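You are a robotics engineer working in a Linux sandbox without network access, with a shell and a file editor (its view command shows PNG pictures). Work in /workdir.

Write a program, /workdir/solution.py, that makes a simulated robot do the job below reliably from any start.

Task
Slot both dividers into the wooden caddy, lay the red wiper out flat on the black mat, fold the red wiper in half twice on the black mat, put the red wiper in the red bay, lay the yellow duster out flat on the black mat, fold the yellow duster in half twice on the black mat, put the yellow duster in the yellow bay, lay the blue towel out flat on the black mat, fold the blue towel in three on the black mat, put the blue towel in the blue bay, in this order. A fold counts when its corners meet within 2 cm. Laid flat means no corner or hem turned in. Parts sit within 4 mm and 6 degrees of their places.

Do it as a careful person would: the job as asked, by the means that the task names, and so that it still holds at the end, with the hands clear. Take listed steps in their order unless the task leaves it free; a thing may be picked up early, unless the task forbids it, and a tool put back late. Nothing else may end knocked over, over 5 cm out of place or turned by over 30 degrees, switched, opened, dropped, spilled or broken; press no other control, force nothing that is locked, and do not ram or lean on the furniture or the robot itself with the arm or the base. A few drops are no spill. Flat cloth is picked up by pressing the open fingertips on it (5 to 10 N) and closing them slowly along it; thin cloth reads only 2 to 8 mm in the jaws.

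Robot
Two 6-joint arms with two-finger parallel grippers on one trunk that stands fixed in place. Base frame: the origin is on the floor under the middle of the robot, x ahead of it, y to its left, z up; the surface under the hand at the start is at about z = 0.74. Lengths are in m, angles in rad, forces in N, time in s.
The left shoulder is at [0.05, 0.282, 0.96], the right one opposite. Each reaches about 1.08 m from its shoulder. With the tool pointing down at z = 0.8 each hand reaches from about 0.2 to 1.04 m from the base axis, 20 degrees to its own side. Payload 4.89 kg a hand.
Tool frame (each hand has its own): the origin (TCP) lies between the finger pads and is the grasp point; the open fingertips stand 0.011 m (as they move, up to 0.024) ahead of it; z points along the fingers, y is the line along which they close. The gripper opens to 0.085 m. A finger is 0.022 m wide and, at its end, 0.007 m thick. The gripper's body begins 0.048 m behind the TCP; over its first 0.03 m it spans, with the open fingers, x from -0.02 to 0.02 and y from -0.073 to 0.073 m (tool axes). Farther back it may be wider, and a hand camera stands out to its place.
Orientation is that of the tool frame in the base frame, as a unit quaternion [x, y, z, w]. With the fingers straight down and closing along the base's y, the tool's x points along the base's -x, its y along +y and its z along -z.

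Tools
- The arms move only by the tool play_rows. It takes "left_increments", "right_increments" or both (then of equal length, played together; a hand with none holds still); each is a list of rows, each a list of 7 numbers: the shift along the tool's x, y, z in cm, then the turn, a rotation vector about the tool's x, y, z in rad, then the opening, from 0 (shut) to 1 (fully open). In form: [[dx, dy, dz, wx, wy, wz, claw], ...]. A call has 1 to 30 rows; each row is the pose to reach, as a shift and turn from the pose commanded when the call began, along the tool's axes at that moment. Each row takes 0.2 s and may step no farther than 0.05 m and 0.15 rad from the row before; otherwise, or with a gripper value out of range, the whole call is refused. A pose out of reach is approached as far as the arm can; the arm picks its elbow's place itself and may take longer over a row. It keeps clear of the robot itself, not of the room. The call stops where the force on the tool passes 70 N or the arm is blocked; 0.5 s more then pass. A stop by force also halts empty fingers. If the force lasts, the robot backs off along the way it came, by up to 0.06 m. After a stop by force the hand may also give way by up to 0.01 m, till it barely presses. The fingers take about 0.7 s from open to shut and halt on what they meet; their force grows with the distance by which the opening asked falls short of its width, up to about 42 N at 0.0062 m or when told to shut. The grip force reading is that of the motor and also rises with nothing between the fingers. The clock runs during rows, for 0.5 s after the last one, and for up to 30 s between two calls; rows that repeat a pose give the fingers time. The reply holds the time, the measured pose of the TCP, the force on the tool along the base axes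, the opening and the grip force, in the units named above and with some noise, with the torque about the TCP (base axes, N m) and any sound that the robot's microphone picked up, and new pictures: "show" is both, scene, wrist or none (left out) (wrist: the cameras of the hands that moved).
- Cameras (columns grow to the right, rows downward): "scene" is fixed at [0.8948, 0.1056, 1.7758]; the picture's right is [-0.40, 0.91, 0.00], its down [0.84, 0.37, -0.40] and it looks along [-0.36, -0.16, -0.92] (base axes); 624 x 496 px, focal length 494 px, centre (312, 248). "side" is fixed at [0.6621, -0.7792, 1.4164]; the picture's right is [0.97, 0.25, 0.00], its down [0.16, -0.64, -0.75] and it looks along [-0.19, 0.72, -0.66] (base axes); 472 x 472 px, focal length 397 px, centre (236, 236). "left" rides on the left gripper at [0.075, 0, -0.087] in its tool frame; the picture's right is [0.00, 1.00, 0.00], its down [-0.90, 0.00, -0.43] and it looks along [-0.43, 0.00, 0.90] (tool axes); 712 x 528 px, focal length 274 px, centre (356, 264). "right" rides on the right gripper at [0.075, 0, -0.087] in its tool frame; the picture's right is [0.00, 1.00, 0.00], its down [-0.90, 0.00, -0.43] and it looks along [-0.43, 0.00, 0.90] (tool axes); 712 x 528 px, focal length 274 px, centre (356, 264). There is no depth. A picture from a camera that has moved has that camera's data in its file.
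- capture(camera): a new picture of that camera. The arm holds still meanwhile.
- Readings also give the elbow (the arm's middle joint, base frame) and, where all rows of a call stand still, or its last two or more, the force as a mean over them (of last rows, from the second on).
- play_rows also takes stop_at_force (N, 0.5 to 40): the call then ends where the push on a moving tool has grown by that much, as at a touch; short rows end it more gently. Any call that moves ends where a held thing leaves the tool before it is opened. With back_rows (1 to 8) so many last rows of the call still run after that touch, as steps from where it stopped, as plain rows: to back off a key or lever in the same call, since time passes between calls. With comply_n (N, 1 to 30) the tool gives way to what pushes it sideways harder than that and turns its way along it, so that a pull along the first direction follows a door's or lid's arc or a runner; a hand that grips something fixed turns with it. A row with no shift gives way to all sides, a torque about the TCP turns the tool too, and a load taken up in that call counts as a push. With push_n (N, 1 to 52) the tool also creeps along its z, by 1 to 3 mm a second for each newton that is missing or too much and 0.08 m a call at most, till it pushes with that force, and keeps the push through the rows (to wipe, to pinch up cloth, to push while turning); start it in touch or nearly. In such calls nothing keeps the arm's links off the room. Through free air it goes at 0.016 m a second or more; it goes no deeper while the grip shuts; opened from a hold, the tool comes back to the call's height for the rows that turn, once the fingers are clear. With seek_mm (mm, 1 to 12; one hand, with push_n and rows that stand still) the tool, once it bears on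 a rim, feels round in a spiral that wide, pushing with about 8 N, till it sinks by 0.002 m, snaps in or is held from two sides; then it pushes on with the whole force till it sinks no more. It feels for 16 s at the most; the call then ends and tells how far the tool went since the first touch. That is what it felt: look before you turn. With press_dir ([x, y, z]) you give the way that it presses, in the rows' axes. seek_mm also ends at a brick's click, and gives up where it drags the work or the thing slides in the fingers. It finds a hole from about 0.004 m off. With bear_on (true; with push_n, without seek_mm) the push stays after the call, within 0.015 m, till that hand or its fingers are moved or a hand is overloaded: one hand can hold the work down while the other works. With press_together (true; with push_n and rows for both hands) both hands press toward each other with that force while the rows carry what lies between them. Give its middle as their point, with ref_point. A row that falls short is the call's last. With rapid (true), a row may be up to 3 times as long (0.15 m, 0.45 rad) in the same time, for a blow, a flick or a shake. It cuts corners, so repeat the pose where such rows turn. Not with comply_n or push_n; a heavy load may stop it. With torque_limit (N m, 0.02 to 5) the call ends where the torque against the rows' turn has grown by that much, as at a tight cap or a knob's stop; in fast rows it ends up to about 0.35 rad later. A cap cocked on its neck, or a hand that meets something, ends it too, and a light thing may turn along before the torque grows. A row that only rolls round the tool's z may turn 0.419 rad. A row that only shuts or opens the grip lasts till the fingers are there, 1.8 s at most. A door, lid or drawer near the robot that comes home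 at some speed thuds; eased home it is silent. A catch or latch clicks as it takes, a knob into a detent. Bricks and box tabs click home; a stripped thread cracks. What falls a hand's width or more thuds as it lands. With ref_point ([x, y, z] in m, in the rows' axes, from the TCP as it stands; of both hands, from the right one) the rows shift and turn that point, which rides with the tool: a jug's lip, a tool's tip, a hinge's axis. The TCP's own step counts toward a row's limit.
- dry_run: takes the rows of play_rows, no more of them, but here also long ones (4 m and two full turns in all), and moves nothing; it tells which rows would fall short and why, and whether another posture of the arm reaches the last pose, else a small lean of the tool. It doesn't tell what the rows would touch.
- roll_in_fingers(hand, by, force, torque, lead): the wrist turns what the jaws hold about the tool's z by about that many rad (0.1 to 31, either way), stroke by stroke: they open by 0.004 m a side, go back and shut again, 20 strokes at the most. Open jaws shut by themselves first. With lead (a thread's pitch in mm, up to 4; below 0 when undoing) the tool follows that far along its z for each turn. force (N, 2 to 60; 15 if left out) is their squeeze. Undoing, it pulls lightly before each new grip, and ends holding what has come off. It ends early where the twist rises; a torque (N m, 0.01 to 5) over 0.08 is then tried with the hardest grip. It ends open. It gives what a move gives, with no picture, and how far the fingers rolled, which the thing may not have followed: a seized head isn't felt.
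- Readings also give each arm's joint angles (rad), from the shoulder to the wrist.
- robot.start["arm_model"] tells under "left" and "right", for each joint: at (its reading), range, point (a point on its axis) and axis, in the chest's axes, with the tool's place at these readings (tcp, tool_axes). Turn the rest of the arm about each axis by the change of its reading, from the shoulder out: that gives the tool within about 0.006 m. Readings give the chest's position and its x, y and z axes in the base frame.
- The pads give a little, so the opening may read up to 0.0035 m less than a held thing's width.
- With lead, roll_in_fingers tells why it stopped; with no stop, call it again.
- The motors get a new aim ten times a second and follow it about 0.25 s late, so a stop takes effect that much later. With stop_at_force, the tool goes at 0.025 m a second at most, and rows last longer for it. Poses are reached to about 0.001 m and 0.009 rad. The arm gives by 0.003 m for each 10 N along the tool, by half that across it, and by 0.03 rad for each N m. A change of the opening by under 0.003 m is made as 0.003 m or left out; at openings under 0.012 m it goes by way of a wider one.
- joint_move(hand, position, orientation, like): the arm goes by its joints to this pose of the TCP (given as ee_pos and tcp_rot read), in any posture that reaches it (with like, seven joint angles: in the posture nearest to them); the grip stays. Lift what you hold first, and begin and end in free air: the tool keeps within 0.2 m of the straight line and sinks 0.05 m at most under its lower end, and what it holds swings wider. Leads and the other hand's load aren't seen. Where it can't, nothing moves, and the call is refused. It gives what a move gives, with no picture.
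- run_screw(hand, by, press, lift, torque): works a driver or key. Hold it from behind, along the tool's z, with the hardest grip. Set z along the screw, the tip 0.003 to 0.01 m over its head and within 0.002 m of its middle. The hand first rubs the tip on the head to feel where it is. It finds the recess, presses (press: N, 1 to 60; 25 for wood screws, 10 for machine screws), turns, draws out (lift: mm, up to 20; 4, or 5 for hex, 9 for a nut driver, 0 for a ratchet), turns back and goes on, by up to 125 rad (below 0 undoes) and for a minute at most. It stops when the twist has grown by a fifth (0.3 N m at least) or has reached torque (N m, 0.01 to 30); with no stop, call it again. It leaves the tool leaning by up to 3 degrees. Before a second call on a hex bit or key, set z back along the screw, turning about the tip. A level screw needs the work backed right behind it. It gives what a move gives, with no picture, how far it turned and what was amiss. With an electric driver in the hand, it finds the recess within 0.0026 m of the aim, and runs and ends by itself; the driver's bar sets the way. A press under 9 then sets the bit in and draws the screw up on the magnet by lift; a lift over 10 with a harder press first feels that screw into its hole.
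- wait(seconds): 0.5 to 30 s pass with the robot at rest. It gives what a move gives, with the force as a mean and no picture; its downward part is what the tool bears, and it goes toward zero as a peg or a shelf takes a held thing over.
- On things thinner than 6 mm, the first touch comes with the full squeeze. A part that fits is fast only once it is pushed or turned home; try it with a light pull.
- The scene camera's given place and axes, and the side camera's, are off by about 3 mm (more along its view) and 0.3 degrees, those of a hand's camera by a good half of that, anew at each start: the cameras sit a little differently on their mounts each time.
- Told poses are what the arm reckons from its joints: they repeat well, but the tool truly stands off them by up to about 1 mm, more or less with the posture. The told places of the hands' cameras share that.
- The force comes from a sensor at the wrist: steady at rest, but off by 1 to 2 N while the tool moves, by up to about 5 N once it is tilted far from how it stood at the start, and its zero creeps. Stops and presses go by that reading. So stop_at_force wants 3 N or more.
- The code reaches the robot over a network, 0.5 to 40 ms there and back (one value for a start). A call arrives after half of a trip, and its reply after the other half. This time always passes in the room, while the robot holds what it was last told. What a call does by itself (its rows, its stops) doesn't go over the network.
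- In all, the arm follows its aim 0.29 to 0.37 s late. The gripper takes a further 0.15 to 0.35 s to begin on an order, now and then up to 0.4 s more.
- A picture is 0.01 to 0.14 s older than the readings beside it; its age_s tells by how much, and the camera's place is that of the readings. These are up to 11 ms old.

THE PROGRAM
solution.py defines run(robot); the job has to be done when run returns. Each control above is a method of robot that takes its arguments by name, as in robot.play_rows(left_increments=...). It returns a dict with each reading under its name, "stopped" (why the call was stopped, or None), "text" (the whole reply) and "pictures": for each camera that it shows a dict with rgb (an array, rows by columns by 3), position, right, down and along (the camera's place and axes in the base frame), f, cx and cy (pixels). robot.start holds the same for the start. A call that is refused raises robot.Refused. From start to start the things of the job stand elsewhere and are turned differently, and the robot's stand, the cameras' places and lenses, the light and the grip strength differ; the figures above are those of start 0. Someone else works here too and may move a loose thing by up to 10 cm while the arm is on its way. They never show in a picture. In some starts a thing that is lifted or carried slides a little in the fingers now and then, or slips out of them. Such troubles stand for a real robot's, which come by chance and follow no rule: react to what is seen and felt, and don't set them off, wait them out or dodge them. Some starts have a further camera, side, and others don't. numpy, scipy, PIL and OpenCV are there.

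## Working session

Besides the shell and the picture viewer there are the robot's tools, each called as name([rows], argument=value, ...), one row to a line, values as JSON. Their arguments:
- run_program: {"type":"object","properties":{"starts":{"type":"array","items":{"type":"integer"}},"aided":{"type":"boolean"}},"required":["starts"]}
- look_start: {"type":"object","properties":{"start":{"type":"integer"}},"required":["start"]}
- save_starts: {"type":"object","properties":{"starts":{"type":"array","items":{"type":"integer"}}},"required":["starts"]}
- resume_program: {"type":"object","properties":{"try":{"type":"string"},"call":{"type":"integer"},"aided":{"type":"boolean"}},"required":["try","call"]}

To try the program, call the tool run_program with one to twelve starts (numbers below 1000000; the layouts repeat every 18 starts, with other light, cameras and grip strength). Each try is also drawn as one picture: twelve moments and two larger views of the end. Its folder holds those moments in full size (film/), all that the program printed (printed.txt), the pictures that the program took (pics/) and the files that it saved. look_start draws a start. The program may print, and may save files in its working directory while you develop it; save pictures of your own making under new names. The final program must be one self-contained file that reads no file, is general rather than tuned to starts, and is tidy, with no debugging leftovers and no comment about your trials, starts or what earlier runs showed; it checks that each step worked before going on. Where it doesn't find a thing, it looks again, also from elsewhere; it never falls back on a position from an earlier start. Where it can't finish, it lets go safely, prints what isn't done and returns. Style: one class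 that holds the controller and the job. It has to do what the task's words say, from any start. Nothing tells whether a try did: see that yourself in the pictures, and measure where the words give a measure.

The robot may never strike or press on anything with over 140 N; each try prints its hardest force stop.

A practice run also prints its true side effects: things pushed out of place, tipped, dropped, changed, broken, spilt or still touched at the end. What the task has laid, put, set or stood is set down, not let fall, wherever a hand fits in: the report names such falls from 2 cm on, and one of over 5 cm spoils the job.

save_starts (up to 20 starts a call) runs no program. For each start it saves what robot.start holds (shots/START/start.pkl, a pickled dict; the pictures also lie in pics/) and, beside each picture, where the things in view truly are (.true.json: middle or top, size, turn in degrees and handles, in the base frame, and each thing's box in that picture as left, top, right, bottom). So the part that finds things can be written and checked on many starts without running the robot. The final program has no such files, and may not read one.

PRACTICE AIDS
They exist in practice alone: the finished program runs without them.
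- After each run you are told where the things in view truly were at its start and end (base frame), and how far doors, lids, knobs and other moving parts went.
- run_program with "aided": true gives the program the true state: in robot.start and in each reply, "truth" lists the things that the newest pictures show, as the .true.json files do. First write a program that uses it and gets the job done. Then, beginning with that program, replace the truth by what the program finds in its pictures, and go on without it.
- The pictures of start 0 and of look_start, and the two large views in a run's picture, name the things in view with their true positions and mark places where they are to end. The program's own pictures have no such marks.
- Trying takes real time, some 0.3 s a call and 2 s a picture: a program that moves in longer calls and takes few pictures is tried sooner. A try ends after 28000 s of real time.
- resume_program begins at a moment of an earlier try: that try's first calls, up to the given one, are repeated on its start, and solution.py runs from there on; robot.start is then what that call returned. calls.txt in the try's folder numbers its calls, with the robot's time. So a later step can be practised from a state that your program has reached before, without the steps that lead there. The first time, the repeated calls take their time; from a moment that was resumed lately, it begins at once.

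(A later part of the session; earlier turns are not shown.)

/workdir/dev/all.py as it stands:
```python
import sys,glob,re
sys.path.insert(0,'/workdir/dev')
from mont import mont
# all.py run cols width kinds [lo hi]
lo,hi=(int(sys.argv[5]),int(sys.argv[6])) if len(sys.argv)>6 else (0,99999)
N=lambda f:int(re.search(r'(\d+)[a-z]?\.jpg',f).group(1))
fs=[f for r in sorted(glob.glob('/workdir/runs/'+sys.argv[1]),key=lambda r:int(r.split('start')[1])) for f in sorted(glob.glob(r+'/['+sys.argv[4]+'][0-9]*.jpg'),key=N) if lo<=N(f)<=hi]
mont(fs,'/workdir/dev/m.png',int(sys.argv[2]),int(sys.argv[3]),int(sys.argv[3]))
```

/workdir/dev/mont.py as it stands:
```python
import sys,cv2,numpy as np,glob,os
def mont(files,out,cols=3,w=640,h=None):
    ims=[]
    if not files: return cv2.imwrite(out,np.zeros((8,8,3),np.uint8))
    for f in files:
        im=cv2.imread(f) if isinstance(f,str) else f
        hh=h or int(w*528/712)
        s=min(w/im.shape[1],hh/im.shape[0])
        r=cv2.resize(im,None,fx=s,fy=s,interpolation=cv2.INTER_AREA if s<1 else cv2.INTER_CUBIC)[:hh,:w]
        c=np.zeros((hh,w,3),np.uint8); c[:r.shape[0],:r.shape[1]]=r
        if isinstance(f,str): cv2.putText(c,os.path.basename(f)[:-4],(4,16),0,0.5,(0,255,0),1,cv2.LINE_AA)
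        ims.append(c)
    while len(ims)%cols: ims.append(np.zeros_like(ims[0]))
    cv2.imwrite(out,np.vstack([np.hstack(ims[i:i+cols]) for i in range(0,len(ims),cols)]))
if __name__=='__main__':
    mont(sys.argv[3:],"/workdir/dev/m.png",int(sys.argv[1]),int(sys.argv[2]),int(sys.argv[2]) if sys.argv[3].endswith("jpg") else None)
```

run_program(starts=[1,2,3,5,7,8,9,10,11,12,14,17], aided=true)

```text
start 1: the program ran to its end; ended at 501 s after 324 calls; force stops 0; side effects: wp towel is still touched; picture: runs/125_start1/film.png
truly, at the start (base frame, m): long divider middle [0.806, -0.235, 0.772], turned -95.0 degrees; short divider middle [0.766, -0.232, 0.772], turned -95.0 degrees; red wiper middle [0.73, -0.007, 0.757], its own corners [[0.682, 0.086, 0.741], [0.691, -0.011, 0.741], [0.792, -0.046, 0.741], [0.757, 0.059, 0.741]], 25% lying open; black mat top [0.462, 0.025, 0.744], turned -90.0 degrees; red bay top [0.422, -0.255, 0.746], turned -90.0 degrees; yellow duster middle [0.959, 0.036, 0.754], its own corners [[0.949, 0.148, 0.745], [0.959, 0.052, 0.741], [0.945, -0.09, 0.741], [1.03, 0.049, 0.741]], 26% lying open; yellow bay top [0.612, -0.255, 0.746], turned -90.0 degrees; blue towel middle [0.72, 0.284, 0.754], its own corners [[0.732, 0.382, 0.741], [0.773, 0.289, 0.741], [0.73, 0.195, 0.741], [0.595, 0.231, 0.741]], 33% lying open; blue bay top [0.517, -0.41, 0.746], turned -90.0 degrees; wooden caddy middle [0.517, -0.325, 0.762], turned -90.0 degrees; divider rest middle [0.786, -0.234, 0.752], turned -95.0 degrees
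truly, at the end (base frame, m): long divider middle [0.806, -0.235, 0.772], turned -95.0 degrees; short divider middle [0.766, -0.232, 0.772], turned -95.0 degrees; red wiper middle [0.724, -0.005, 0.755], its own corners [[0.677, 0.086, 0.741], [0.692, -0.012, 0.741], [0.787, -0.041, 0.741], [0.766, 0.056, 0.741]], 24% lying open; black mat top [0.462, 0.025, 0.744], turned -90.0 degrees; red bay top [0.422, -0.255, 0.746], turned -90.0 degrees; yellow duster middle [0.959, 0.036, 0.754], its own corners [[0.949, 0.148, 0.745], [0.959, 0.052, 0.741], [0.945, -0.09, 0.741], [1.03, 0.049, 0.741]], 26% lying open; yellow bay top [0.612, -0.255, 0.746], turned -90.0 degrees; blue towel middle [0.613, 0.118, 0.953], its own corners [[0.58, 0.101, 0.804], [0.647, 0.1, 0.831], [0.58, 0.128, 0.998], [0.61, 0.181, 0.95]], 12% lying open; blue bay top [0.517, -0.41, 0.746], turned -90.0 degrees; wooden caddy middle [0.517, -0.325, 0.762], turned -90.0 degrees
trouble: the corners of the blue cloth do not meet
trouble: the corners of the blue cloth do not meet

start 2: the program ran to its end; ended at 370 s after 202 calls; force stops 0; side effects: wp towel is still touched; picture: runs/125_start2/film.png
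truly, at the start (base frame, m): long divider middle [0.865, -0.258, 0.772], turned -88.0 degrees; short divider middle [0.825, -0.259, 0.772], turned -88.0 degrees; red wiper middle [0.769, 0.092, 0.758], its own corners [[0.74, 0.187, 0.756], [0.711, 0.093, 0.741], [0.817, 0.056, 0.741], [0.773, 0.172, 0.741]], 27% lying open; black mat top [0.512, 0.075, 0.744], turned -90.0 degrees; red bay top [0.472, -0.205, 0.746], turned -90.0 degrees; yellow duster middle [0.967, 0.114, 0.754], its own corners [[0.963, 0.228, 0.741], [0.952, 0.137, 0.74], [0.959, -0.035, 0.741], [0.984, 0.149, 0.75]], 25% lying open; yellow bay top [0.662, -0.205, 0.746], turned -90.0 degrees; blue towel middle [0.684, 0.349, 0.756], its own corners [[0.716, 0.425, 0.741], [0.714, 0.32, 0.741], [0.681, 0.248, 0.741], [0.562, 0.387, 0.742]], 35% lying open; blue bay top [0.567, -0.36, 0.746], turned -90.0 degrees; wooden caddy middle [0.567, -0.275, 0.762], turned -90.0 degrees; red scrap tray middle [0.727, 0.515, 0.756], turned -90.0 degrees; divider rest middle [0.845, -0.259, 0.752], turned -88.0 degrees; blue impeller middle [0.677, 0.64, 0.758], turned -78.0 degrees
truly, at the end (base frame, m): long divider middle [0.865, -0.258, 0.772], turned -88.0 degrees; short divider middle [0.825, -0.259, 0.772], turned -88.0 degrees; red wiper middle [0.762, 0.093, 0.754], its own corners [[0.695, 0.177, 0.743], [0.713, 0.09, 0.741], [0.813, 0.053, 0.741], [0.775, 0.18, 0.741]], 29% lying open; black mat top [0.512, 0.075, 0.744], turned -90.0 degrees; red bay top [0.472, -0.205, 0.746], turned -90.0 degrees; yellow duster middle [0.967, 0.114, 0.754], its own corners [[0.963, 0.228, 0.741], [0.952, 0.137, 0.74], [0.959, -0.035, 0.741], [0.984, 0.149, 0.75]], 25% lying open; yellow bay top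 [0.662, -0.205, 0.746], turned -90.0 degrees; blue towel middle [0.598, 0.036, 1.077], its own corners [[0.652, 0.016, 0.996], [0.608, 0.025, 1.15], [0.637, -0.039, 0.958], [0.6, 0.055, 1.118]], 13% lying open; blue bay top [0.567, -0.36, 0.746], turned -90.0 degrees; wooden caddy middle [0.567, -0.275, 0.762], turned -90.0 degrees; divider rest middle [0.845, -0.259, 0.752], turned -88.0 degrees

start 3: the program ran to its end; ended at 501 s after 298 calls; force stops 0; side effects: wp towel is still touched; picture: runs/125_start3/film.png
truly, at the start (base frame, m): long divider middle [0.759, -0.328, 0.772], turned -72.0 degrees; short divider middle [0.721, -0.34, 0.772], turned -72.0 degrees; red wiper middle [0.678, 0.01, 0.754], its own corners [[0.61, 0.095, 0.741], [0.616, 0.013, 0.741], [0.701, -0.025, 0.741], [0.677, 0.074, 0.745]], 30% lying open; black mat top [0.412, 0.025, 0.744], turned -90.0 degrees; red bay top [0.372, -0.255, 0.746], turned -90.0 degrees; yellow duster middle [0.821, 0.035, 0.753], its own corners [[0.815, 0.149, 0.743], [0.803, 0.058, 0.74], [0.768, -0.093, 0.741], [0.904, 0.06, 0.741]], 32% lying open; yellow bay top [0.562, -0.255, 0.746], turned -90.0 degrees; blue towel middle [0.629, 0.283, 0.758], its own corners [[0.653, 0.384, 0.741], [0.683, 0.272, 0.741], [0.654, 0.191, 0.741], [0.504, 0.235, 0.741]], 33% lying open; blue bay top [0.467, -0.41, 0.746], turned -90.0 degrees; wooden caddy middle [0.467, -0.325, 0.762], turned -90.0 degrees; divider rest middle [0.74, -0.334, 0.752], turned -72.0 degrees; red scrap tray middle [0.627, 0.465, 0.756], turned -90.0 degrees
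truly, at the end (base frame, m): long divider middle [0.759, -0.328, 0.772], turned -72.0 degrees; short divider middle [0.721, -0.34, 0.772], turned -72.0 degrees; red wiper middle [0.676, 0.009, 0.752], its own corners [[0.597, 0.086, 0.741], [0.619, 0.009, 0.741], [0.701, -0.025, 0.741], [0.677, 0.075, 0.741]], 30% lying open; black mat top [0.412, 0.025, 0.744], turned -90.0 degrees; red bay top [0.372, -0.255, 0.746], turned -90.0 degrees; yellow duster middle [0.821, 0.035, 0.753], its own corners [[0.815, 0.149, 0.743], [0.803, 0.058, 0.74], [0.768, -0.093, 0.741], [0.904, 0.06, 0.741]], 32% lying open; yellow bay top [0.562, -0.255, 0.746], turned -90.0 degrees; blue towel middle [0.507, -0.005, 0.75], its own corners [[0.561, 0.116, 0.745], [0.466, 0.089, 0.745], [0.454, -0.097, 0.745], [0.554, -0.105, 0.745]], 31% lying open; blue bay top [0.467, -0.41, 0.746], turned -90.0 degrees; wooden caddy middle [0.467, -0.325, 0.762], turned -90.0 degrees; red scrap tray middle [0.627, 0.465, 0.756], turned -90.0 degrees; blue impeller middle [0.577, 0.59, 0.758], turned -78.0 degrees; divider rest middle [0.74, -0.334, 0.752], turned -72.0 degrees; cracked impeller middle [0.687, 0.59, 0.758], turned -90.0 degrees
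trouble: the corners of the blue cloth do not meet

start 5: the program ran to its end; ended at 371 s after 205 calls; force stops 0; side effects: wp towel is still touched; picture: runs/125_start5/film.png
truly, at the start (base frame, m): long divider middle [0.761, -0.22, 0.772], turned -88.0 degrees; short divider middle [0.721, -0.221, 0.772], turned -88.0 degrees; red wiper middle [0.653, 0.142, 0.754], its own corners [[0.596, 0.221, 0.741], [0.612, 0.161, 0.741], [0.692, 0.138, 0.763], [0.605, 0.202, 0.748]], 25% lying open; black mat top [0.412, 0.125, 0.744], turned -90.0 degrees; red bay top [0.372, -0.155, 0.746], turned -90.0 degrees; yellow duster middle [0.87, 0.131, 0.754], its own corners [[0.867, 0.245, 0.743], [0.844, 0.157, 0.74], [0.877, -0.004, 0.741], [0.867, 0.17, 0.76]], 21% lying open; yellow bay top [0.562, -0.155, 0.746], turned -90.0 degrees; blue towel middle [0.619, 0.416, 0.759], its own corners [[0.63, 0.484, 0.744], [0.669, 0.4, 0.741], [0.603, 0.33, 0.741], [0.506, 0.376, 0.741]], 27% lying open; blue bay top [0.467, -0.31, 0.746], turned -90.0 degrees; divider rest middle [0.741, -0.221, 0.752], turned -88.0 degrees; wooden caddy middle [0.467, -0.225, 0.762], turned -90.0 degrees; red scrap tray middle [0.627, 0.565, 0.756], turned -90.0 degrees
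truly, at the end (base frame, m): long divider middle [0.761, -0.22, 0.772], turned -88.0 degrees; short divider middle [0.721, -0.221, 0.772], turned -88.0 degrees; red wiper middle [0.625, 0.134, 0.753], its own corners [[0.578, 0.221, 0.741], [0.6, 0.159, 0.741], [0.613, 0.108, 0.77], [0.567, 0.203, 0.745]], 30% lying open; black mat top [0.412, 0.125, 0.744], turned -90.0 degrees; red bay top [0.372, -0.155, 0.746], turned -90.0 degrees; yellow duster middle [0.87, 0.131, 0.754], its own corners [[0.867, 0.245, 0.743], [0.844, 0.157, 0.74], [0.877, -0.004, 0.741], [0.867, 0.17, 0.76]], 21% lying open; yellow bay top [0.562, -0.155, 0.746], turned -90.0 degrees; blue towel middle [0.402, 0.135, 0.749], its own corners [[0.261, 0.218, 0.754], [0.298, 0.041, 0.746], [0.545, 0.019, 0.745], [0.518, 0.174, 0.748]], 71% lying open; blue bay top [0.467, -0.31, 0.746], turned -90.0 degrees; wooden caddy middle [0.467, -0.225, 0.762], turned -90.0 degrees; divider rest middle [0.741, -0.221, 0.752], turned -88.0 degrees

start 7: the program ran to its end; ended at 502 s after 290 calls; force stops 0; side effects: none; picture: runs/125_start7/film.png
truly, at the start (base frame, m): long divider middle [0.693, -0.311, 0.772], turned -100.0 degrees; short divider middle [0.654, -0.304, 0.772], turned -100.0 degrees; red wiper middle [0.625, -0.038, 0.756], its own corners [[0.586, 0.06, 0.76], [0.564, -0.022, 0.741], [0.666, -0.074, 0.741], [0.629, 0.037, 0.743]], 24% lying open; black mat top [0.362, -0.025, 0.744], turned -90.0 degrees; red bay top [0.322, -0.305, 0.746], turned -90.0 degrees; yellow duster middle [0.802, -0.02, 0.753], its own corners [[0.811, 0.097, 0.741], [0.782, 0.007, 0.74], [0.746, -0.125, 0.741], [0.829, 0.009, 0.778]], 23% lying open; yellow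 bay top [0.512, -0.305, 0.746], turned -90.0 degrees; blue towel middle [0.586, 0.245, 0.757], its own corners [[0.622, 0.317, 0.741], [0.583, 0.241, 0.741], [0.557, 0.151, 0.741], [0.473, 0.203, 0.741]], 27% lying open; blue bay top [0.417, -0.46, 0.746], turned -90.0 degrees; divider rest middle [0.673, -0.307, 0.752], turned -100.0 degrees; wooden caddy middle [0.417, -0.375, 0.762], turned -90.0 degrees
truly, at the end (base frame, m): long divider middle [0.693, -0.311, 0.772], turned -100.0 degrees; short divider middle [0.654, -0.304, 0.772], turned -100.0 degrees; red wiper middle [0.62, -0.04, 0.752], its own corners [[0.552, 0.047, 0.741], [0.564, -0.017, 0.741], [0.666, -0.075, 0.741], [0.63, 0.033, 0.741]], 28% lying open; black mat top [0.362, -0.025, 0.744], turned -90.0 degrees; red bay top [0.322, -0.305, 0.746], turned -90.0 degrees; yellow duster middle [0.802, -0.02, 0.753], its own corners [[0.811, 0.097, 0.741], [0.782, 0.007, 0.74], [0.746, -0.125, 0.741], [0.829, 0.009, 0.778]], 23% lying open; yellow bay top [0.512, -0.305, 0.746], turned -90.0 degrees; blue towel middle [0.439, -0.045, 0.747], its own corners [[0.384, 0.089, 0.75], [0.461, 0.093, 0.745], [0.486, -0.175, 0.745], [0.407, -0.182, 0.754]], 37% lying open; blue bay top [0.417, -0.46, 0.746], turned -90.0 degrees; wooden caddy middle [0.417, -0.375, 0.762], turned -90.0 degrees; divider rest middle [0.673, -0.307, 0.752], turned -100.0 degrees; red scrap tray middle [0.577, 0.415, 0.756], turned -90.0 degrees; blue impeller middle [0.527, 0.54, 0.758], turned -78.0 degrees; cracked impeller middle [0.637, 0.54, 0.758], turned -90.0 degrees
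trouble: the corners of the blue cloth do not meet

start 8: the program ran to its end; ended at 501 s after 306 calls; force stops 0; side effects: wp towel is still touched; picture: runs/125_start8/film.png
truly, at the start (base frame, m): long divider middle [0.869, -0.218, 0.772], turned -72.0 degrees; short divider middle [0.831, -0.231, 0.772], turned -72.0 degrees; red wiper middle [0.775, 0.136, 0.758], its own corners [[0.716, 0.223, 0.758], [0.71, 0.139, 0.742], [0.831, 0.101, 0.741], [0.793, 0.208, 0.741]], 24% lying open; black mat top [0.512, 0.125, 0.744], turned -90.0 degrees; red bay top [0.472, -0.155, 0.746], turned -90.0 degrees; yellow duster middle [0.973, 0.147, 0.753], its own corners [[0.956, 0.261, 0.741], [0.949, 0.17, 0.74], [0.94, 0.021, 0.741], [0.976, 0.175, 0.763]], 23% lying open; yellow bay top [0.662, -0.155, 0.746], turned -90.0 degrees; blue towel middle [0.685, 0.417, 0.757], its own corners [[0.704, 0.509, 0.741], [0.726, 0.397, 0.741], [0.666, 0.329, 0.741], [0.572, 0.373, 0.741]], 26% lying open; blue bay top [0.567, -0.31, 0.746], turned -90.0 degrees; long stitching lock middle [0.722, -0.59, 0.748], turned -90.0 degrees; short stitching lock middle [0.722, -0.54, 0.748], turned -96.0 degrees; medium stitching lock middle [0.722, -0.64, 0.748], turned -84.0 degrees; red scrap tray middle [0.727, 0.565, 0.756], turned -90.0 degrees
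truly, at the end (base frame, m): long divider middle [0.869, -0.218, 0.772], turned -72.0 degrees; short divider middle [0.831, -0.231, 0.772], turned -72.0 degrees; red wiper middle [0.772, 0.135, 0.755], its own corners [[0.684, 0.203, 0.745], [0.719, 0.13, 0.741], [0.831, 0.101, 0.741], [0.802, 0.206, 0.741]], 26% lying open; black mat top [0.512, 0.125, 0.744], turned -90.0 degrees; red bay top [0.472, -0.155, 0.746], turned -90.0 degrees; yellow duster middle [0.973, 0.147, 0.753], its own corners [[0.956, 0.261, 0.741], [0.949, 0.17, 0.74], [0.94, 0.021, 0.741], [0.976, 0.175, 0.763]], 23% lying open; yellow bay top [0.662, -0.155, 0.746], turned -90.0 degrees; blue towel middle [0.428, 0.128, 0.753], its own corners [[0.561, 0.079, 0.751], [0.42, -0.027, 0.748], [0.341, 0.154, 0.747], [0.442, 0.241, 0.764]], 68% lying open; blue bay top [0.567, -0.31, 0.746], turned -90.0 degrees; wooden caddy middle [0.567, -0.225, 0.762], turned -90.0 degrees; divider rest middle [0.85, -0.224, 0.752], turned -72.0 degrees
trouble: the corners of the blue cloth do not meet

start 9: the program ran to its end; ended at 500 s after 270 calls; force stops 0; side effects: none; picture: runs/125_start9/film.png
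truly, at the start (base frame, m): long divider middle [0.884, -0.261, 0.772], turned -75.0 degrees; short divider middle [0.845, -0.272, 0.772], turned -75.0 degrees; red wiper middle [0.755, 0.108, 0.756], its own corners [[0.705, 0.199, 0.759], [0.694, 0.117, 0.741], [0.8, 0.088, 0.741], [0.738, 0.187, 0.745]], 21% lying open; black mat top [0.512, 0.075, 0.744], turned -90.0 degrees; red bay top [0.472, -0.205, 0.746], turned -90.0 degrees; yellow duster middle [0.954, 0.109, 0.756], its own corners [[0.992, 0.213, 0.743], [0.954, 0.131, 0.74], [0.879, 0.003, 0.741], [0.961, 0.138, 0.777]], 23% lying open; yellow bay top [0.662, -0.205, 0.746], turned -90.0 degrees; blue towel middle [0.748, 0.371, 0.756], its own corners [[0.781, 0.459, 0.741], [0.807, 0.351, 0.742], [0.753, 0.256, 0.744], [0.641, 0.367, 0.741]], 29% lying open; blue bay top [0.567, -0.36, 0.746], turned -90.0 degrees; wooden caddy middle [0.567, -0.275, 0.762], turned -90.0 degrees; red scrap tray middle [0.727, 0.515, 0.756], turned -90.0 degrees; divider rest middle [0.864, -0.267, 0.752], turned -75.0 degrees
truly, at the end (base frame, m): long divider middle [0.884, -0.261, 0.772], turned -75.0 degrees; short divider middle [0.845, -0.272, 0.772], turned -75.0 degrees; red wiper middle [0.737, 0.102, 0.751], its own corners [[0.681, 0.183, 0.741], [0.693, 0.116, 0.741], [0.805, 0.078, 0.741], [0.734, 0.198, 0.742]], 25% lying open; black mat top [0.512, 0.075, 0.744], turned -90.0 degrees; red bay top [0.472, -0.205, 0.746], turned -90.0 degrees; yellow duster middle [0.954, 0.109, 0.756], its own corners [[0.992, 0.213, 0.743], [0.954, 0.131, 0.74], [0.879, 0.003, 0.741], [0.961, 0.138, 0.777]], 23% lying open; yellow bay top [0.662, -0.205, 0.746], turned -90.0 degrees; blue towel middle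 [0.516, 0.087, 0.746], its own corners [[0.388, -0.049, 0.745], [0.64, -0.051, 0.745], [0.64, 0.225, 0.745], [0.403, 0.21, 0.745]], 100% lying open; blue bay top [0.567, -0.36, 0.746], turned -90.0 degrees; wooden caddy middle [0.567, -0.275, 0.762], turned -90.0 degrees; divider rest middle [0.864, -0.267, 0.752], turned -75.0 degrees; short stitching lock middle [0.722, -0.59, 0.748], turned -96.0 degrees
trouble: the corners of the blue cloth do not meet

start 10: the program ran to its end; ended at 501 s after 306 calls; force stops 0; side effects: wp towel is still touched; picture: runs/125_start10/film.png
truly, at the start (base frame, m): long divider middle [0.824, -0.187, 0.772], turned -87.0 degrees; short divider middle [0.784, -0.189, 0.772], turned -87.0 degrees; red wiper middle [0.691, 0.103, 0.755], its own corners [[0.633, 0.182, 0.741], [0.649, 0.122, 0.741], [0.756, 0.089, 0.741], [0.638, 0.173, 0.743]], 25% lying open; black mat top [0.462, 0.075, 0.744], turned -90.0 degrees; red bay top [0.422, -0.205, 0.746], turned -90.0 degrees; yellow duster middle [0.893, 0.055, 0.755], its own corners [[0.861, 0.163, 0.744], [0.881, 0.072, 0.74], [0.953, -0.043, 0.741], [0.931, 0.116, 0.741]], 30% lying open; yellow bay top [0.612, -0.205, 0.746], turned -90.0 degrees; blue towel middle [0.706, 0.364, 0.757], its own corners [[0.775, 0.449, 0.741], [0.777, 0.36, 0.741], [0.701, 0.284, 0.741], [0.582, 0.348, 0.741]], 29% lying open; blue bay top [0.517, -0.36, 0.746], turned -90.0 degrees; wooden caddy middle [0.517, -0.275, 0.762], turned -90.0 degrees; red scrap tray middle [0.677, 0.515, 0.756], turned -90.0 degrees; divider rest middle [0.804, -0.188, 0.752], turned -87.0 degrees; cracked impeller middle [0.737, 0.64, 0.758], turned -90.0 degrees; blue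 impeller middle [0.627, 0.64, 0.758], turned -78.0 degrees
truly, at the end (base frame, m): long divider middle [0.824, -0.187, 0.772], turned -87.0 degrees; short divider middle [0.784, -0.189, 0.772], turned -87.0 degrees; red wiper middle [0.685, 0.1, 0.753], its own corners [[0.63, 0.182, 0.741], [0.65, 0.123, 0.741], [0.739, 0.086, 0.742], [0.618, 0.173, 0.745]], 28% lying open; black mat top [0.462, 0.075, 0.744], turned -90.0 degrees; red bay top [0.422, -0.205, 0.746], turned -90.0 degrees; yellow duster middle [0.893, 0.055, 0.755], its own corners [[0.861, 0.163, 0.744], [0.881, 0.072, 0.74], [0.953, -0.043, 0.741], [0.931, 0.116, 0.741]], 30% lying open; yellow bay top [0.612, -0.205, 0.746], turned -90.0 degrees; blue towel middle [0.612, 0.018, 1.067], its own corners [[0.612, 0.136, 1.016], [0.59, 0.098, 1.081], [0.601, -0.127, 1.107], [0.586, -0.11, 1.019]], 17% lying open; blue bay top [0.517, -0.36, 0.746], turned -90.0 degrees; wooden caddy middle [0.517, -0.275, 0.762], turned -90.0 degrees; divider rest middle [0.804, -0.188, 0.752], turned -87.0 degrees
trouble: the corners of the blue cloth do not meet
trouble: the corners of the blue cloth do not meet

start 11: the program ran to its end; ended at 502 s after 312 calls; force stops 0; side effects: wp towel is still touched; picture: runs/125_start11/film.png
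truly, at the start (base frame, m): long divider middle [0.863, -0.236, 0.772], turned -90.0 degrees; short divider middle [0.823, -0.236, 0.772], turned -90.0 degrees; red wiper middle [0.771, 0.062, 0.756], its own corners [[0.714, 0.152, 0.755], [0.718, 0.065, 0.741], [0.816, 0.028, 0.741], [0.743, 0.114, 0.764]], 23% lying open; black mat top [0.512, 0.075, 0.744], turned -90.0 degrees; red bay top [0.472, -0.205, 0.746], turned -90.0 degrees; yellow duster middle [0.967, 0.075, 0.756], its own corners [[0.954, 0.179, 0.741], [0.952, 0.088, 0.741], [0.941, -0.056, 0.741], [1.036, 0.113, 0.741]], 29% lying open; yellow bay top [0.662, -0.205, 0.746], turned -90.0 degrees; blue towel middle [0.729, 0.341, 0.755], its own corners [[0.731, 0.412, 0.748], [0.772, 0.351, 0.742], [0.783, 0.266, 0.741], [0.625, 0.291, 0.741]], 27% lying open; blue bay top [0.567, -0.36, 0.746], turned -90.0 degrees; wooden caddy middle [0.567, -0.275, 0.762], turned -90.0 degrees; divider rest middle [0.843, -0.236, 0.752], turned -90.0 degrees; short stitching lock middle [0.722, -0.59, 0.748], turned -96.0 degrees; red scrap tray middle [0.727, 0.515, 0.756], turned -90.0 degrees
truly, at the end (base frame, m): long divider middle [0.863, -0.236, 0.772], turned -90.0 degrees; short divider middle [0.823, -0.236, 0.772], turned -90.0 degrees; red wiper middle [0.765, 0.06, 0.754], its own corners [[0.696, 0.138, 0.743], [0.722, 0.058, 0.741], [0.815, 0.029, 0.741], [0.732, 0.123, 0.75]], 23% lying open; black mat top [0.512, 0.075, 0.744], turned -90.0 degrees; red bay top [0.472, -0.205, 0.746], turned -90.0 degrees; yellow duster middle [0.967, 0.075, 0.756], its own corners [[0.954, 0.179, 0.741], [0.952, 0.088, 0.741], [0.941, -0.056, 0.741], [1.036, 0.113, 0.741]], 29% lying open;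 yellow bay top [0.662, -0.205, 0.746], turned -90.0 degrees; blue towel middle [0.276, 0.091, 0.874], its own corners [[0.294, 0.177, 0.979], [0.282, -0.03, 1.0], [0.271, -0.025, 0.734], [0.227, 0.207, 0.756]], 13% lying open; blue bay top [0.567, -0.36, 0.746], turned -90.0 degrees
trouble: the corners of the blue cloth do not meet

start 12: the program ran to its end; ended at 500 s after 340 calls; force stops 0; side effects: wp towel is still touched; picture: runs/125_start12/film.png
truly, at the start (base frame, m): long divider middle [0.894, -0.311, 0.772], turned -85.0 degrees; short divider middle [0.854, -0.314, 0.772], turned -85.0 degrees; red wiper middle [0.779, 0.057, 0.755], its own corners [[0.745, 0.157, 0.758], [0.713, 0.073, 0.744], [0.814, 0.018, 0.741], [0.806, 0.132, 0.758]], 29% lying open; black mat top [0.512, 0.025, 0.744], turned -90.0 degrees; red bay top [0.472, -0.255, 0.746], turned -90.0 degrees; yellow duster middle [0.934, 0.006, 0.755], its own corners [[0.964, 0.114, 0.741], [0.929, 0.026, 0.74], [0.859, -0.106, 0.741], [1.011, 0.005, 0.741]], 28% lying open; yellow bay top [0.662, -0.255, 0.746], turned -90.0 degrees; blue towel middle [0.756, 0.301, 0.759], its own corners [[0.778, 0.377, 0.741], [0.798, 0.293, 0.741], [0.74, 0.211, 0.741], [0.64, 0.267, 0.741]], 26% lying open; blue bay top [0.567, -0.41, 0.746], turned -90.0 degrees; wooden caddy middle [0.567, -0.325, 0.762], turned -90.0 degrees; divider rest middle [0.874, -0.313, 0.752], turned -85.0 degrees; short stitching lock middle [0.722, -0.64, 0.748], turned -96.0 degrees; red scrap tray middle [0.727, 0.465, 0.756], turned -90.0 degrees
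truly, at the end (base frame, m): long divider middle [0.894, -0.311, 0.772], turned -85.0 degrees; short divider middle [0.854, -0.314, 0.772], turned -85.0 degrees; red wiper middle [0.776, 0.055, 0.752], its own corners [[0.695, 0.142, 0.741], [0.716, 0.064, 0.741], [0.814, 0.015, 0.741], [0.807, 0.132, 0.758]], 32% lying open; black mat top [0.512, 0.025, 0.744], turned -90.0 degrees; red bay top [0.472, -0.255, 0.746], turned -90.0 degrees; yellow duster middle [0.934, 0.006, 0.755], its own corners [[0.964, 0.114, 0.741], [0.929, 0.026, 0.74], [0.859, -0.106, 0.741], [1.011, 0.005, 0.741]], 28% lying open; yellow bay top [0.662, -0.255, 0.746], turned -90.0 degrees; blue towel middle [0.619, -0.039, 1.115], its own corners [[0.628, -0.008, 0.941], [0.603, -0.051, 1.057], [0.589, -0.023, 1.297], [0.581, -0.027, 1.062]], 10% lying open; blue bay top [0.567, -0.41, 0.746], turned -90.0 degrees
trouble: the corners of the blue cloth do not meet
trouble: no second corner of the cloth could be taken

start 14: the program ran to its end; ended at 370 s after 222 calls; force stops 0; side effects: wp towel is still touched; picture: runs/125_start14/film.png
truly, at the start (base frame, m): long divider middle [0.727, -0.31, 0.772], turned -79.0 degrees; short divider middle [0.688, -0.318, 0.772], turned -79.0 degrees; red wiper middle [0.609, 0.018, 0.755], its own corners [[0.569, 0.12, 0.756], [0.544, 0.027, 0.741], [0.651, -0.019, 0.741], [0.637, 0.108, 0.741]], 31% lying open; black mat top [0.362, 0.025, 0.744], turned -90.0 degrees; red bay top [0.322, -0.255, 0.746], turned -90.0 degrees; yellow duster middle [0.814, 0.011, 0.753], its own corners [[0.824, 0.125, 0.741], [0.8, 0.038, 0.74], [0.795, -0.139, 0.741], [0.833, 0.056, 0.763]], 23% lying open; yellow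 bay top [0.512, -0.255, 0.746], turned -90.0 degrees; blue towel middle [0.619, 0.292, 0.758], its own corners [[0.639, 0.372, 0.741], [0.671, 0.321, 0.741], [0.605, 0.2, 0.741], [0.515, 0.245, 0.741]], 25% lying open; blue bay top [0.417, -0.41, 0.746], turned -90.0 degrees; wooden caddy middle [0.417, -0.325, 0.762], turned -90.0 degrees; divider rest middle [0.707, -0.314, 0.752], turned -79.0 degrees; short stitching lock middle [0.572, -0.64, 0.748], turned -96.0 degrees; long stitching lock middle [0.702, -0.64, 0.748], turned -87.0 degrees; red scrap tray middle [0.577, 0.465, 0.756], turned -90.0 degrees; long stitching lock middle [0.572, -0.69, 0.748], turned -90.0 degrees
truly, at the end (base frame, m): long divider middle [0.727, -0.31, 0.772], turned -79.0 degrees; short divider middle [0.688, -0.318, 0.772], turned -79.0 degrees; red wiper middle [0.601, 0.018, 0.75], its own corners [[0.518, 0.103, 0.747], [0.543, 0.024, 0.741], [0.647, -0.022, 0.741], [0.643, 0.11, 0.741]], 34% lying open; black mat top [0.362, 0.025, 0.744], turned -90.0 degrees; red bay top [0.322, -0.255, 0.746], turned -90.0 degrees; yellow duster middle [0.814, 0.011, 0.753], its own corners [[0.824, 0.125, 0.741], [0.8, 0.038, 0.74], [0.795, -0.139, 0.741], [0.833, 0.056, 0.763]], 23% lying open; yellow bay top [0.512, -0.255, 0.746], turned -90.0 degrees; blue towel middle [0.35, 0.05, 0.75], its own corners [[0.213, 0.129, 0.749], [0.442, 0.1, 0.746], [0.46, -0.06, 0.745], [0.278, -0.077, 0.745]], 65% lying open; blue bay top [0.417, -0.41, 0.746], turned -90.0 degrees; wooden caddy middle [0.417, -0.325, 0.762], turned -90.0 degrees; divider rest middle [0.707, -0.314, 0.752], turned -79.0 degrees

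start 17: the program ran to its end; ended at 502 s after 312 calls; force stops 0; side effects: wp towel is still touched; picture: runs/125_start17/film.png
truly, at the start (base frame, m): long divider middle [0.754, -0.154, 0.772], turned -110.0 degrees; short divider middle [0.717, -0.141, 0.772], turned -110.0 degrees; red wiper middle [0.683, 0.217, 0.758], its own corners [[0.639, 0.307, 0.758], [0.635, 0.213, 0.741], [0.721, 0.196, 0.741], [0.661, 0.285, 0.748]], 20% lying open; black mat top [0.412, 0.175, 0.744], turned -90.0 degrees; red bay top [0.372, -0.105, 0.746], turned -90.0 degrees; yellow duster middle [0.912, 0.21, 0.753], its own corners [[0.871, 0.312, 0.741], [0.905, 0.226, 0.74], [0.951, 0.083, 0.741], [0.953, 0.276, 0.741]], 31% lying open; yellow bay top [0.562, -0.105, 0.746], turned -90.0 degrees; blue towel middle [0.669, 0.463, 0.756], its own corners [[0.7, 0.544, 0.741], [0.724, 0.439, 0.741], [0.664, 0.376, 0.741], [0.562, 0.444, 0.743]], 25% lying open; blue bay top [0.467, -0.26, 0.746], turned -90.0 degrees; wooden caddy middle [0.467, -0.175, 0.762], turned -90.0 degrees; divider rest middle [0.735, -0.147, 0.752], turned -110.0 degrees; red scrap tray middle [0.627, 0.615, 0.756], turned -90.0 degrees; blue impeller middle [0.577, 0.74, 0.758], turned -78.0 degrees; cracked impeller middle [0.687, 0.74, 0.758], turned -90.0 degrees
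truly, at the end (base frame, m): long divider middle [0.754, -0.154, 0.772], turned -110.0 degrees; short divider middle [0.717, -0.141, 0.772], turned -110.0 degrees; red wiper middle [0.67, 0.213, 0.754], its own corners [[0.608, 0.293, 0.742], [0.635, 0.212, 0.741], [0.729, 0.186, 0.741], [0.642, 0.299, 0.741]], 21% lying open; black mat top [0.412, 0.175, 0.744], turned -90.0 degrees; red bay top [0.372, -0.106, 0.746], turned -90.0 degrees; yellow duster middle [0.912, 0.21, 0.753], its own corners [[0.871, 0.312, 0.741], [0.905, 0.226, 0.74], [0.951, 0.083, 0.741], [0.953, 0.276, 0.741]], 31% lying open; yellow bay top [0.562, -0.106, 0.746], turned -90.0 degrees; blue towel middle [0.614, -0.014, 1.114], its own corners [[0.638, -0.02, 0.942], [0.526, 0.007, 1.045], [0.598, -0.034, 1.306], [0.583, 0.039, 1.081]], 13% lying open; blue bay top [0.467, -0.261, 0.746], turned -90.0 degrees; wooden caddy middle [0.467, -0.175, 0.762], turned -90.0 degrees; divider rest middle [0.735, -0.147, 0.752], turned -110.0 degrees
trouble: the corners of the blue cloth do not meet
trouble: the corners of the blue cloth do not meet
```

```bash
cd /workdir; for d in runs/125_*; do echo -n "${d#*start}: "; grep -E "\* (PIN|FOLD Q|TROUBLE|RES flat)" $d/log.txt | sed -E 's/  \* PIN (.) . (.*)/[v\1 \2]/; s/  \* FOLD Q([0-9]+)\/([0-9]+)\/([0-9]+)\/([0-9]+) (a[0-9]+).*/\1,\3\5/; s/  \* TROUBLE.*/X/; s/  \* RES //' | tr '\n' ' '; echo; done; python3 dev/all.py '125*' 8 240 k
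```

```text
1: flat 104 281,283a5 [v1 6.5] 283,281a3 [v2 6.5] 264,272a4 X flat 319 283,284a2 [v1 6.5] 282,282a3 X 
10: flat 140 279,282a2 [v4 7.2] 278,282a3 X flat 377 274,282a6 [v4 4.5] 277,276a6 [v3 5.6] 263,270a8 X 
11: flat 149 282,280a2 [v5 4.7] 268,280a7 [v4 4.3] 270,273a8 X 
12: flat 142 279,284a4 [v0 5.6] 277,284a4 [v1 5.9] 278,277a3 X X 
14: 
17: flat 150 283,279a4 [v5 6.1] 274,271a5 X flat 340 285,285a3 [v5 7.5] 271,277a3 X 
2: 
3: flat 134 283,282a3 [v3 5.9] 281,284a3 [v4 6.6] 261,269a3 X flat 425 275,282a5 [v3 8.4] 268,275a12 [v4 5.3] 
5: 
7: flat 134 281,282a2 [v1 4.0] 278,278a2 [v0 4.8] 266,264a5 X flat 436 280,283a2 [v1 4.8] 283,280a2 
8: flat 261 280,280a2 [v2 5.9] 281,281a2 [v1 5.9] 264,263a5 X 
9: flat 317 284,277a5 [v3 6.0] 284,280a5 [v2 6.0] 273,274a5 X 
```

View /workdir/dev/m.png

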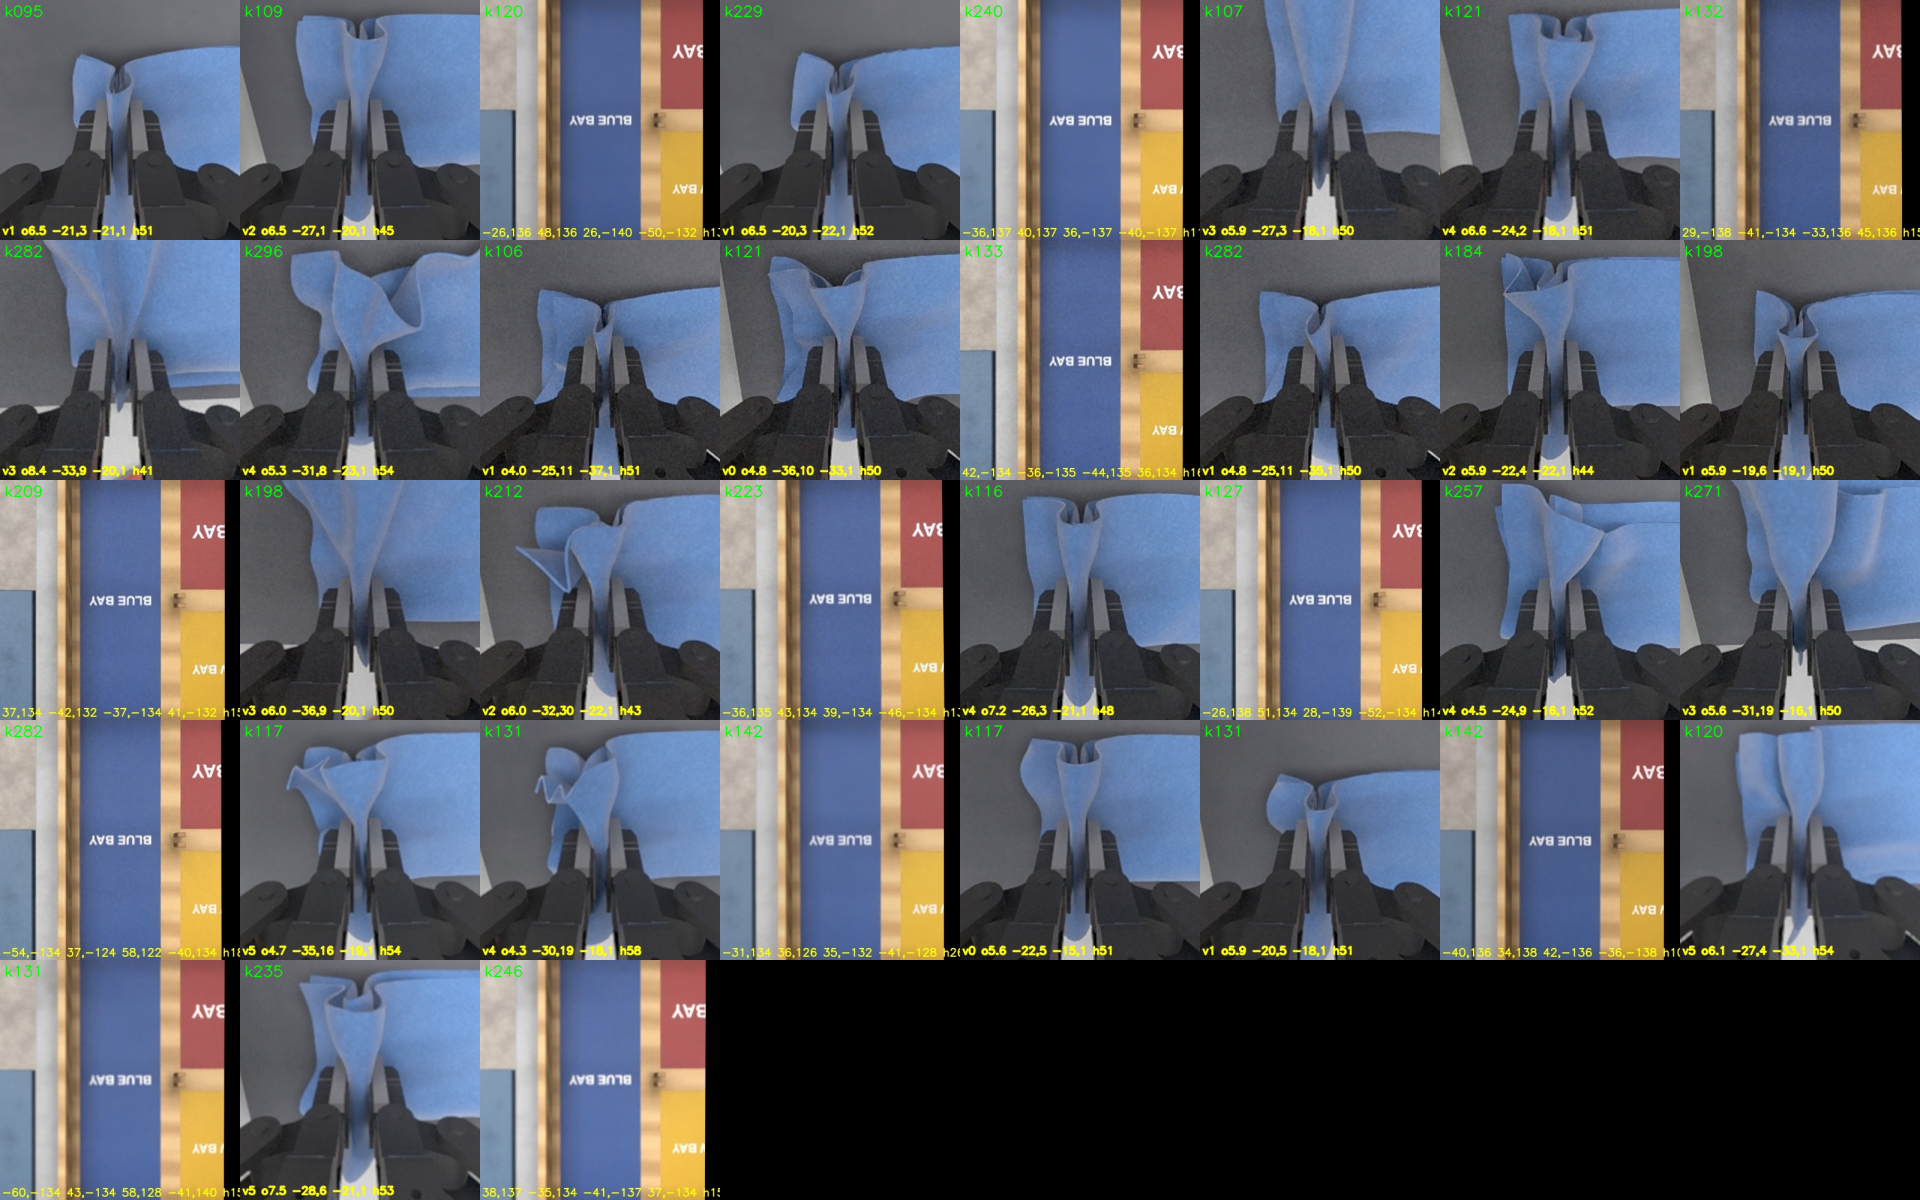

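```bash
cd /workdir; for d in runs/125_*; do grep -B7 -E "\* PIN" $d/log.txt | grep -E "push_n|PIN" | sed -E 's/.*\| R //' | tr '\n' ' ' | sed -E 's/(PIN . . [0-9.]+) /\1\n/g' | sed "s/^/${d#*start} /"; done | cut -c1-150
```

```text
1 [0.5324,-0.0494,0.7703] F[0.7,-0.5,6.8] o27.5 T[-0.16, 0.06, -0.01]   * PIN 1 0 6.5
1 [0.5517,-0.0799,0.77] F[1.2,-0.7,6.2] o28.8 T[-0.08, 0.06, 0.0]   * PIN 2 1 6.5
1 [0.5218,-0.0607,0.7703] F[0.8,-0.8,8.1] o27.2 T[-0.11, 0.01, -0.01]   * PIN 1 0 6.5
10 [0.539,-0.0054,0.772] F[0.8,-0.7,6.2] o17.3 T[-0.22, 0.07, 0.01]   * PIN 4 0 7.2
10 [0.5602,0.0038,0.7726] F[1.5,0.7,5.2] o18.4 T[-0.23, 0.09, 0.01]   * PIN 4 0 4.5
10 [0.5786,-0.0271,0.7717] F[1.8,-0.8,6.2] o27.2 T[-0.12, 0.14, 0.01]   * PIN 3 1 5.6
11 [0.588,0.0163,0.7699] F[-0.6,-1.0,6.2] o34.1 T[-0.04, -0.22, -0.01]   * PIN 5 0 4.7
11 [0.5869,-0.0153,0.771] F[-2.1,-0.9,7.8] o18.0 T[-0.11, -0.16, -0.05]   * PIN 4 1 4.3
12 [0.5965,-0.0426,0.7705] F[1.6,-0.8,6.2] o28.5 T[-0.02, 0.0, 0.0]   * PIN 0 0 5.6
12 [0.5772,-0.0699,0.7708] F[1.5,-0.5,4.8] o26.3 T[-0.01, 0.02, -0.01]   * PIN 1 1 5.9
17 [0.4951,0.0964,0.7705] F[1.6,-0.1,5.8] o35.1 T[-0.07, 0.01, 0.02]   * PIN 5 0 6.1
17 [0.4996,0.0809,0.7709] F[0.1,-2.2,7.4] o33.6 T[-0.08, -0.13, 0.0]   * PIN 5 0 7.5
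3 [0.5151,-0.0535,0.7709] F[0.8,1.3,5.3] o25.5 T[-0.14, 0.03, -0.01]   * PIN 3 0 5.9
3 [0.4937,-0.081,0.7713] F[0.3,-0.7,5.6] o16.1 T[-0.13, -0.05, -0.01]   * PIN 4 1 6.6
3 [0.5256,-0.0448,0.7707] F[0.6,-0.3,7.5] o27.3 T[-0.31, 0.02, 0.0]   * PIN 3 0 8.4
3 [0.5048,-0.0633,0.7715] F[1.5,0.2,6.2] o17.5 T[-0.08, 0.07, -0.01]   * PIN 4 1 5.3
7 [0.4297,-0.0957,0.7701] F[0.9,-0.6,8.4] o27.2 T[-0.22, -0.08, -0.03]   * PIN 1 0 4.0
7 [0.449,-0.1247,0.7704] F[0.5,1.4,6.0] o27.2 T[-0.18, -0.02, -0.02]   * PIN 0 1 4.8
7 [0.4267,-0.0961,0.77] F[0.8,-0.5,6.1] o26.4 T[-0.14, -0.06, 0.02]   * PIN 1 0 4.8
8 [0.5989,0.0459,0.7709] F[-0.2,0.7,6.4] o27.9 T[-0.11, -0.07, -0.01]   * PIN 2 0 5.9
8 [0.5761,0.0163,0.771] F[1.5,-0.8,6.9] o26.8 T[-0.12, 0.05, 0.02]   * PIN 1 1 5.9
9 [0.6231,0.004,0.7708] F[1.2,-0.6,6.0] o29.2 T[0.02, 0.01, -0.01]   * PIN 3 0 6.0
9 [0.6034,-0.0242,0.7709] F[1.0,-0.8,6.4] o27.6 T[-0.1, 0.04, -0.03]   * PIN 2 1 6.0
```

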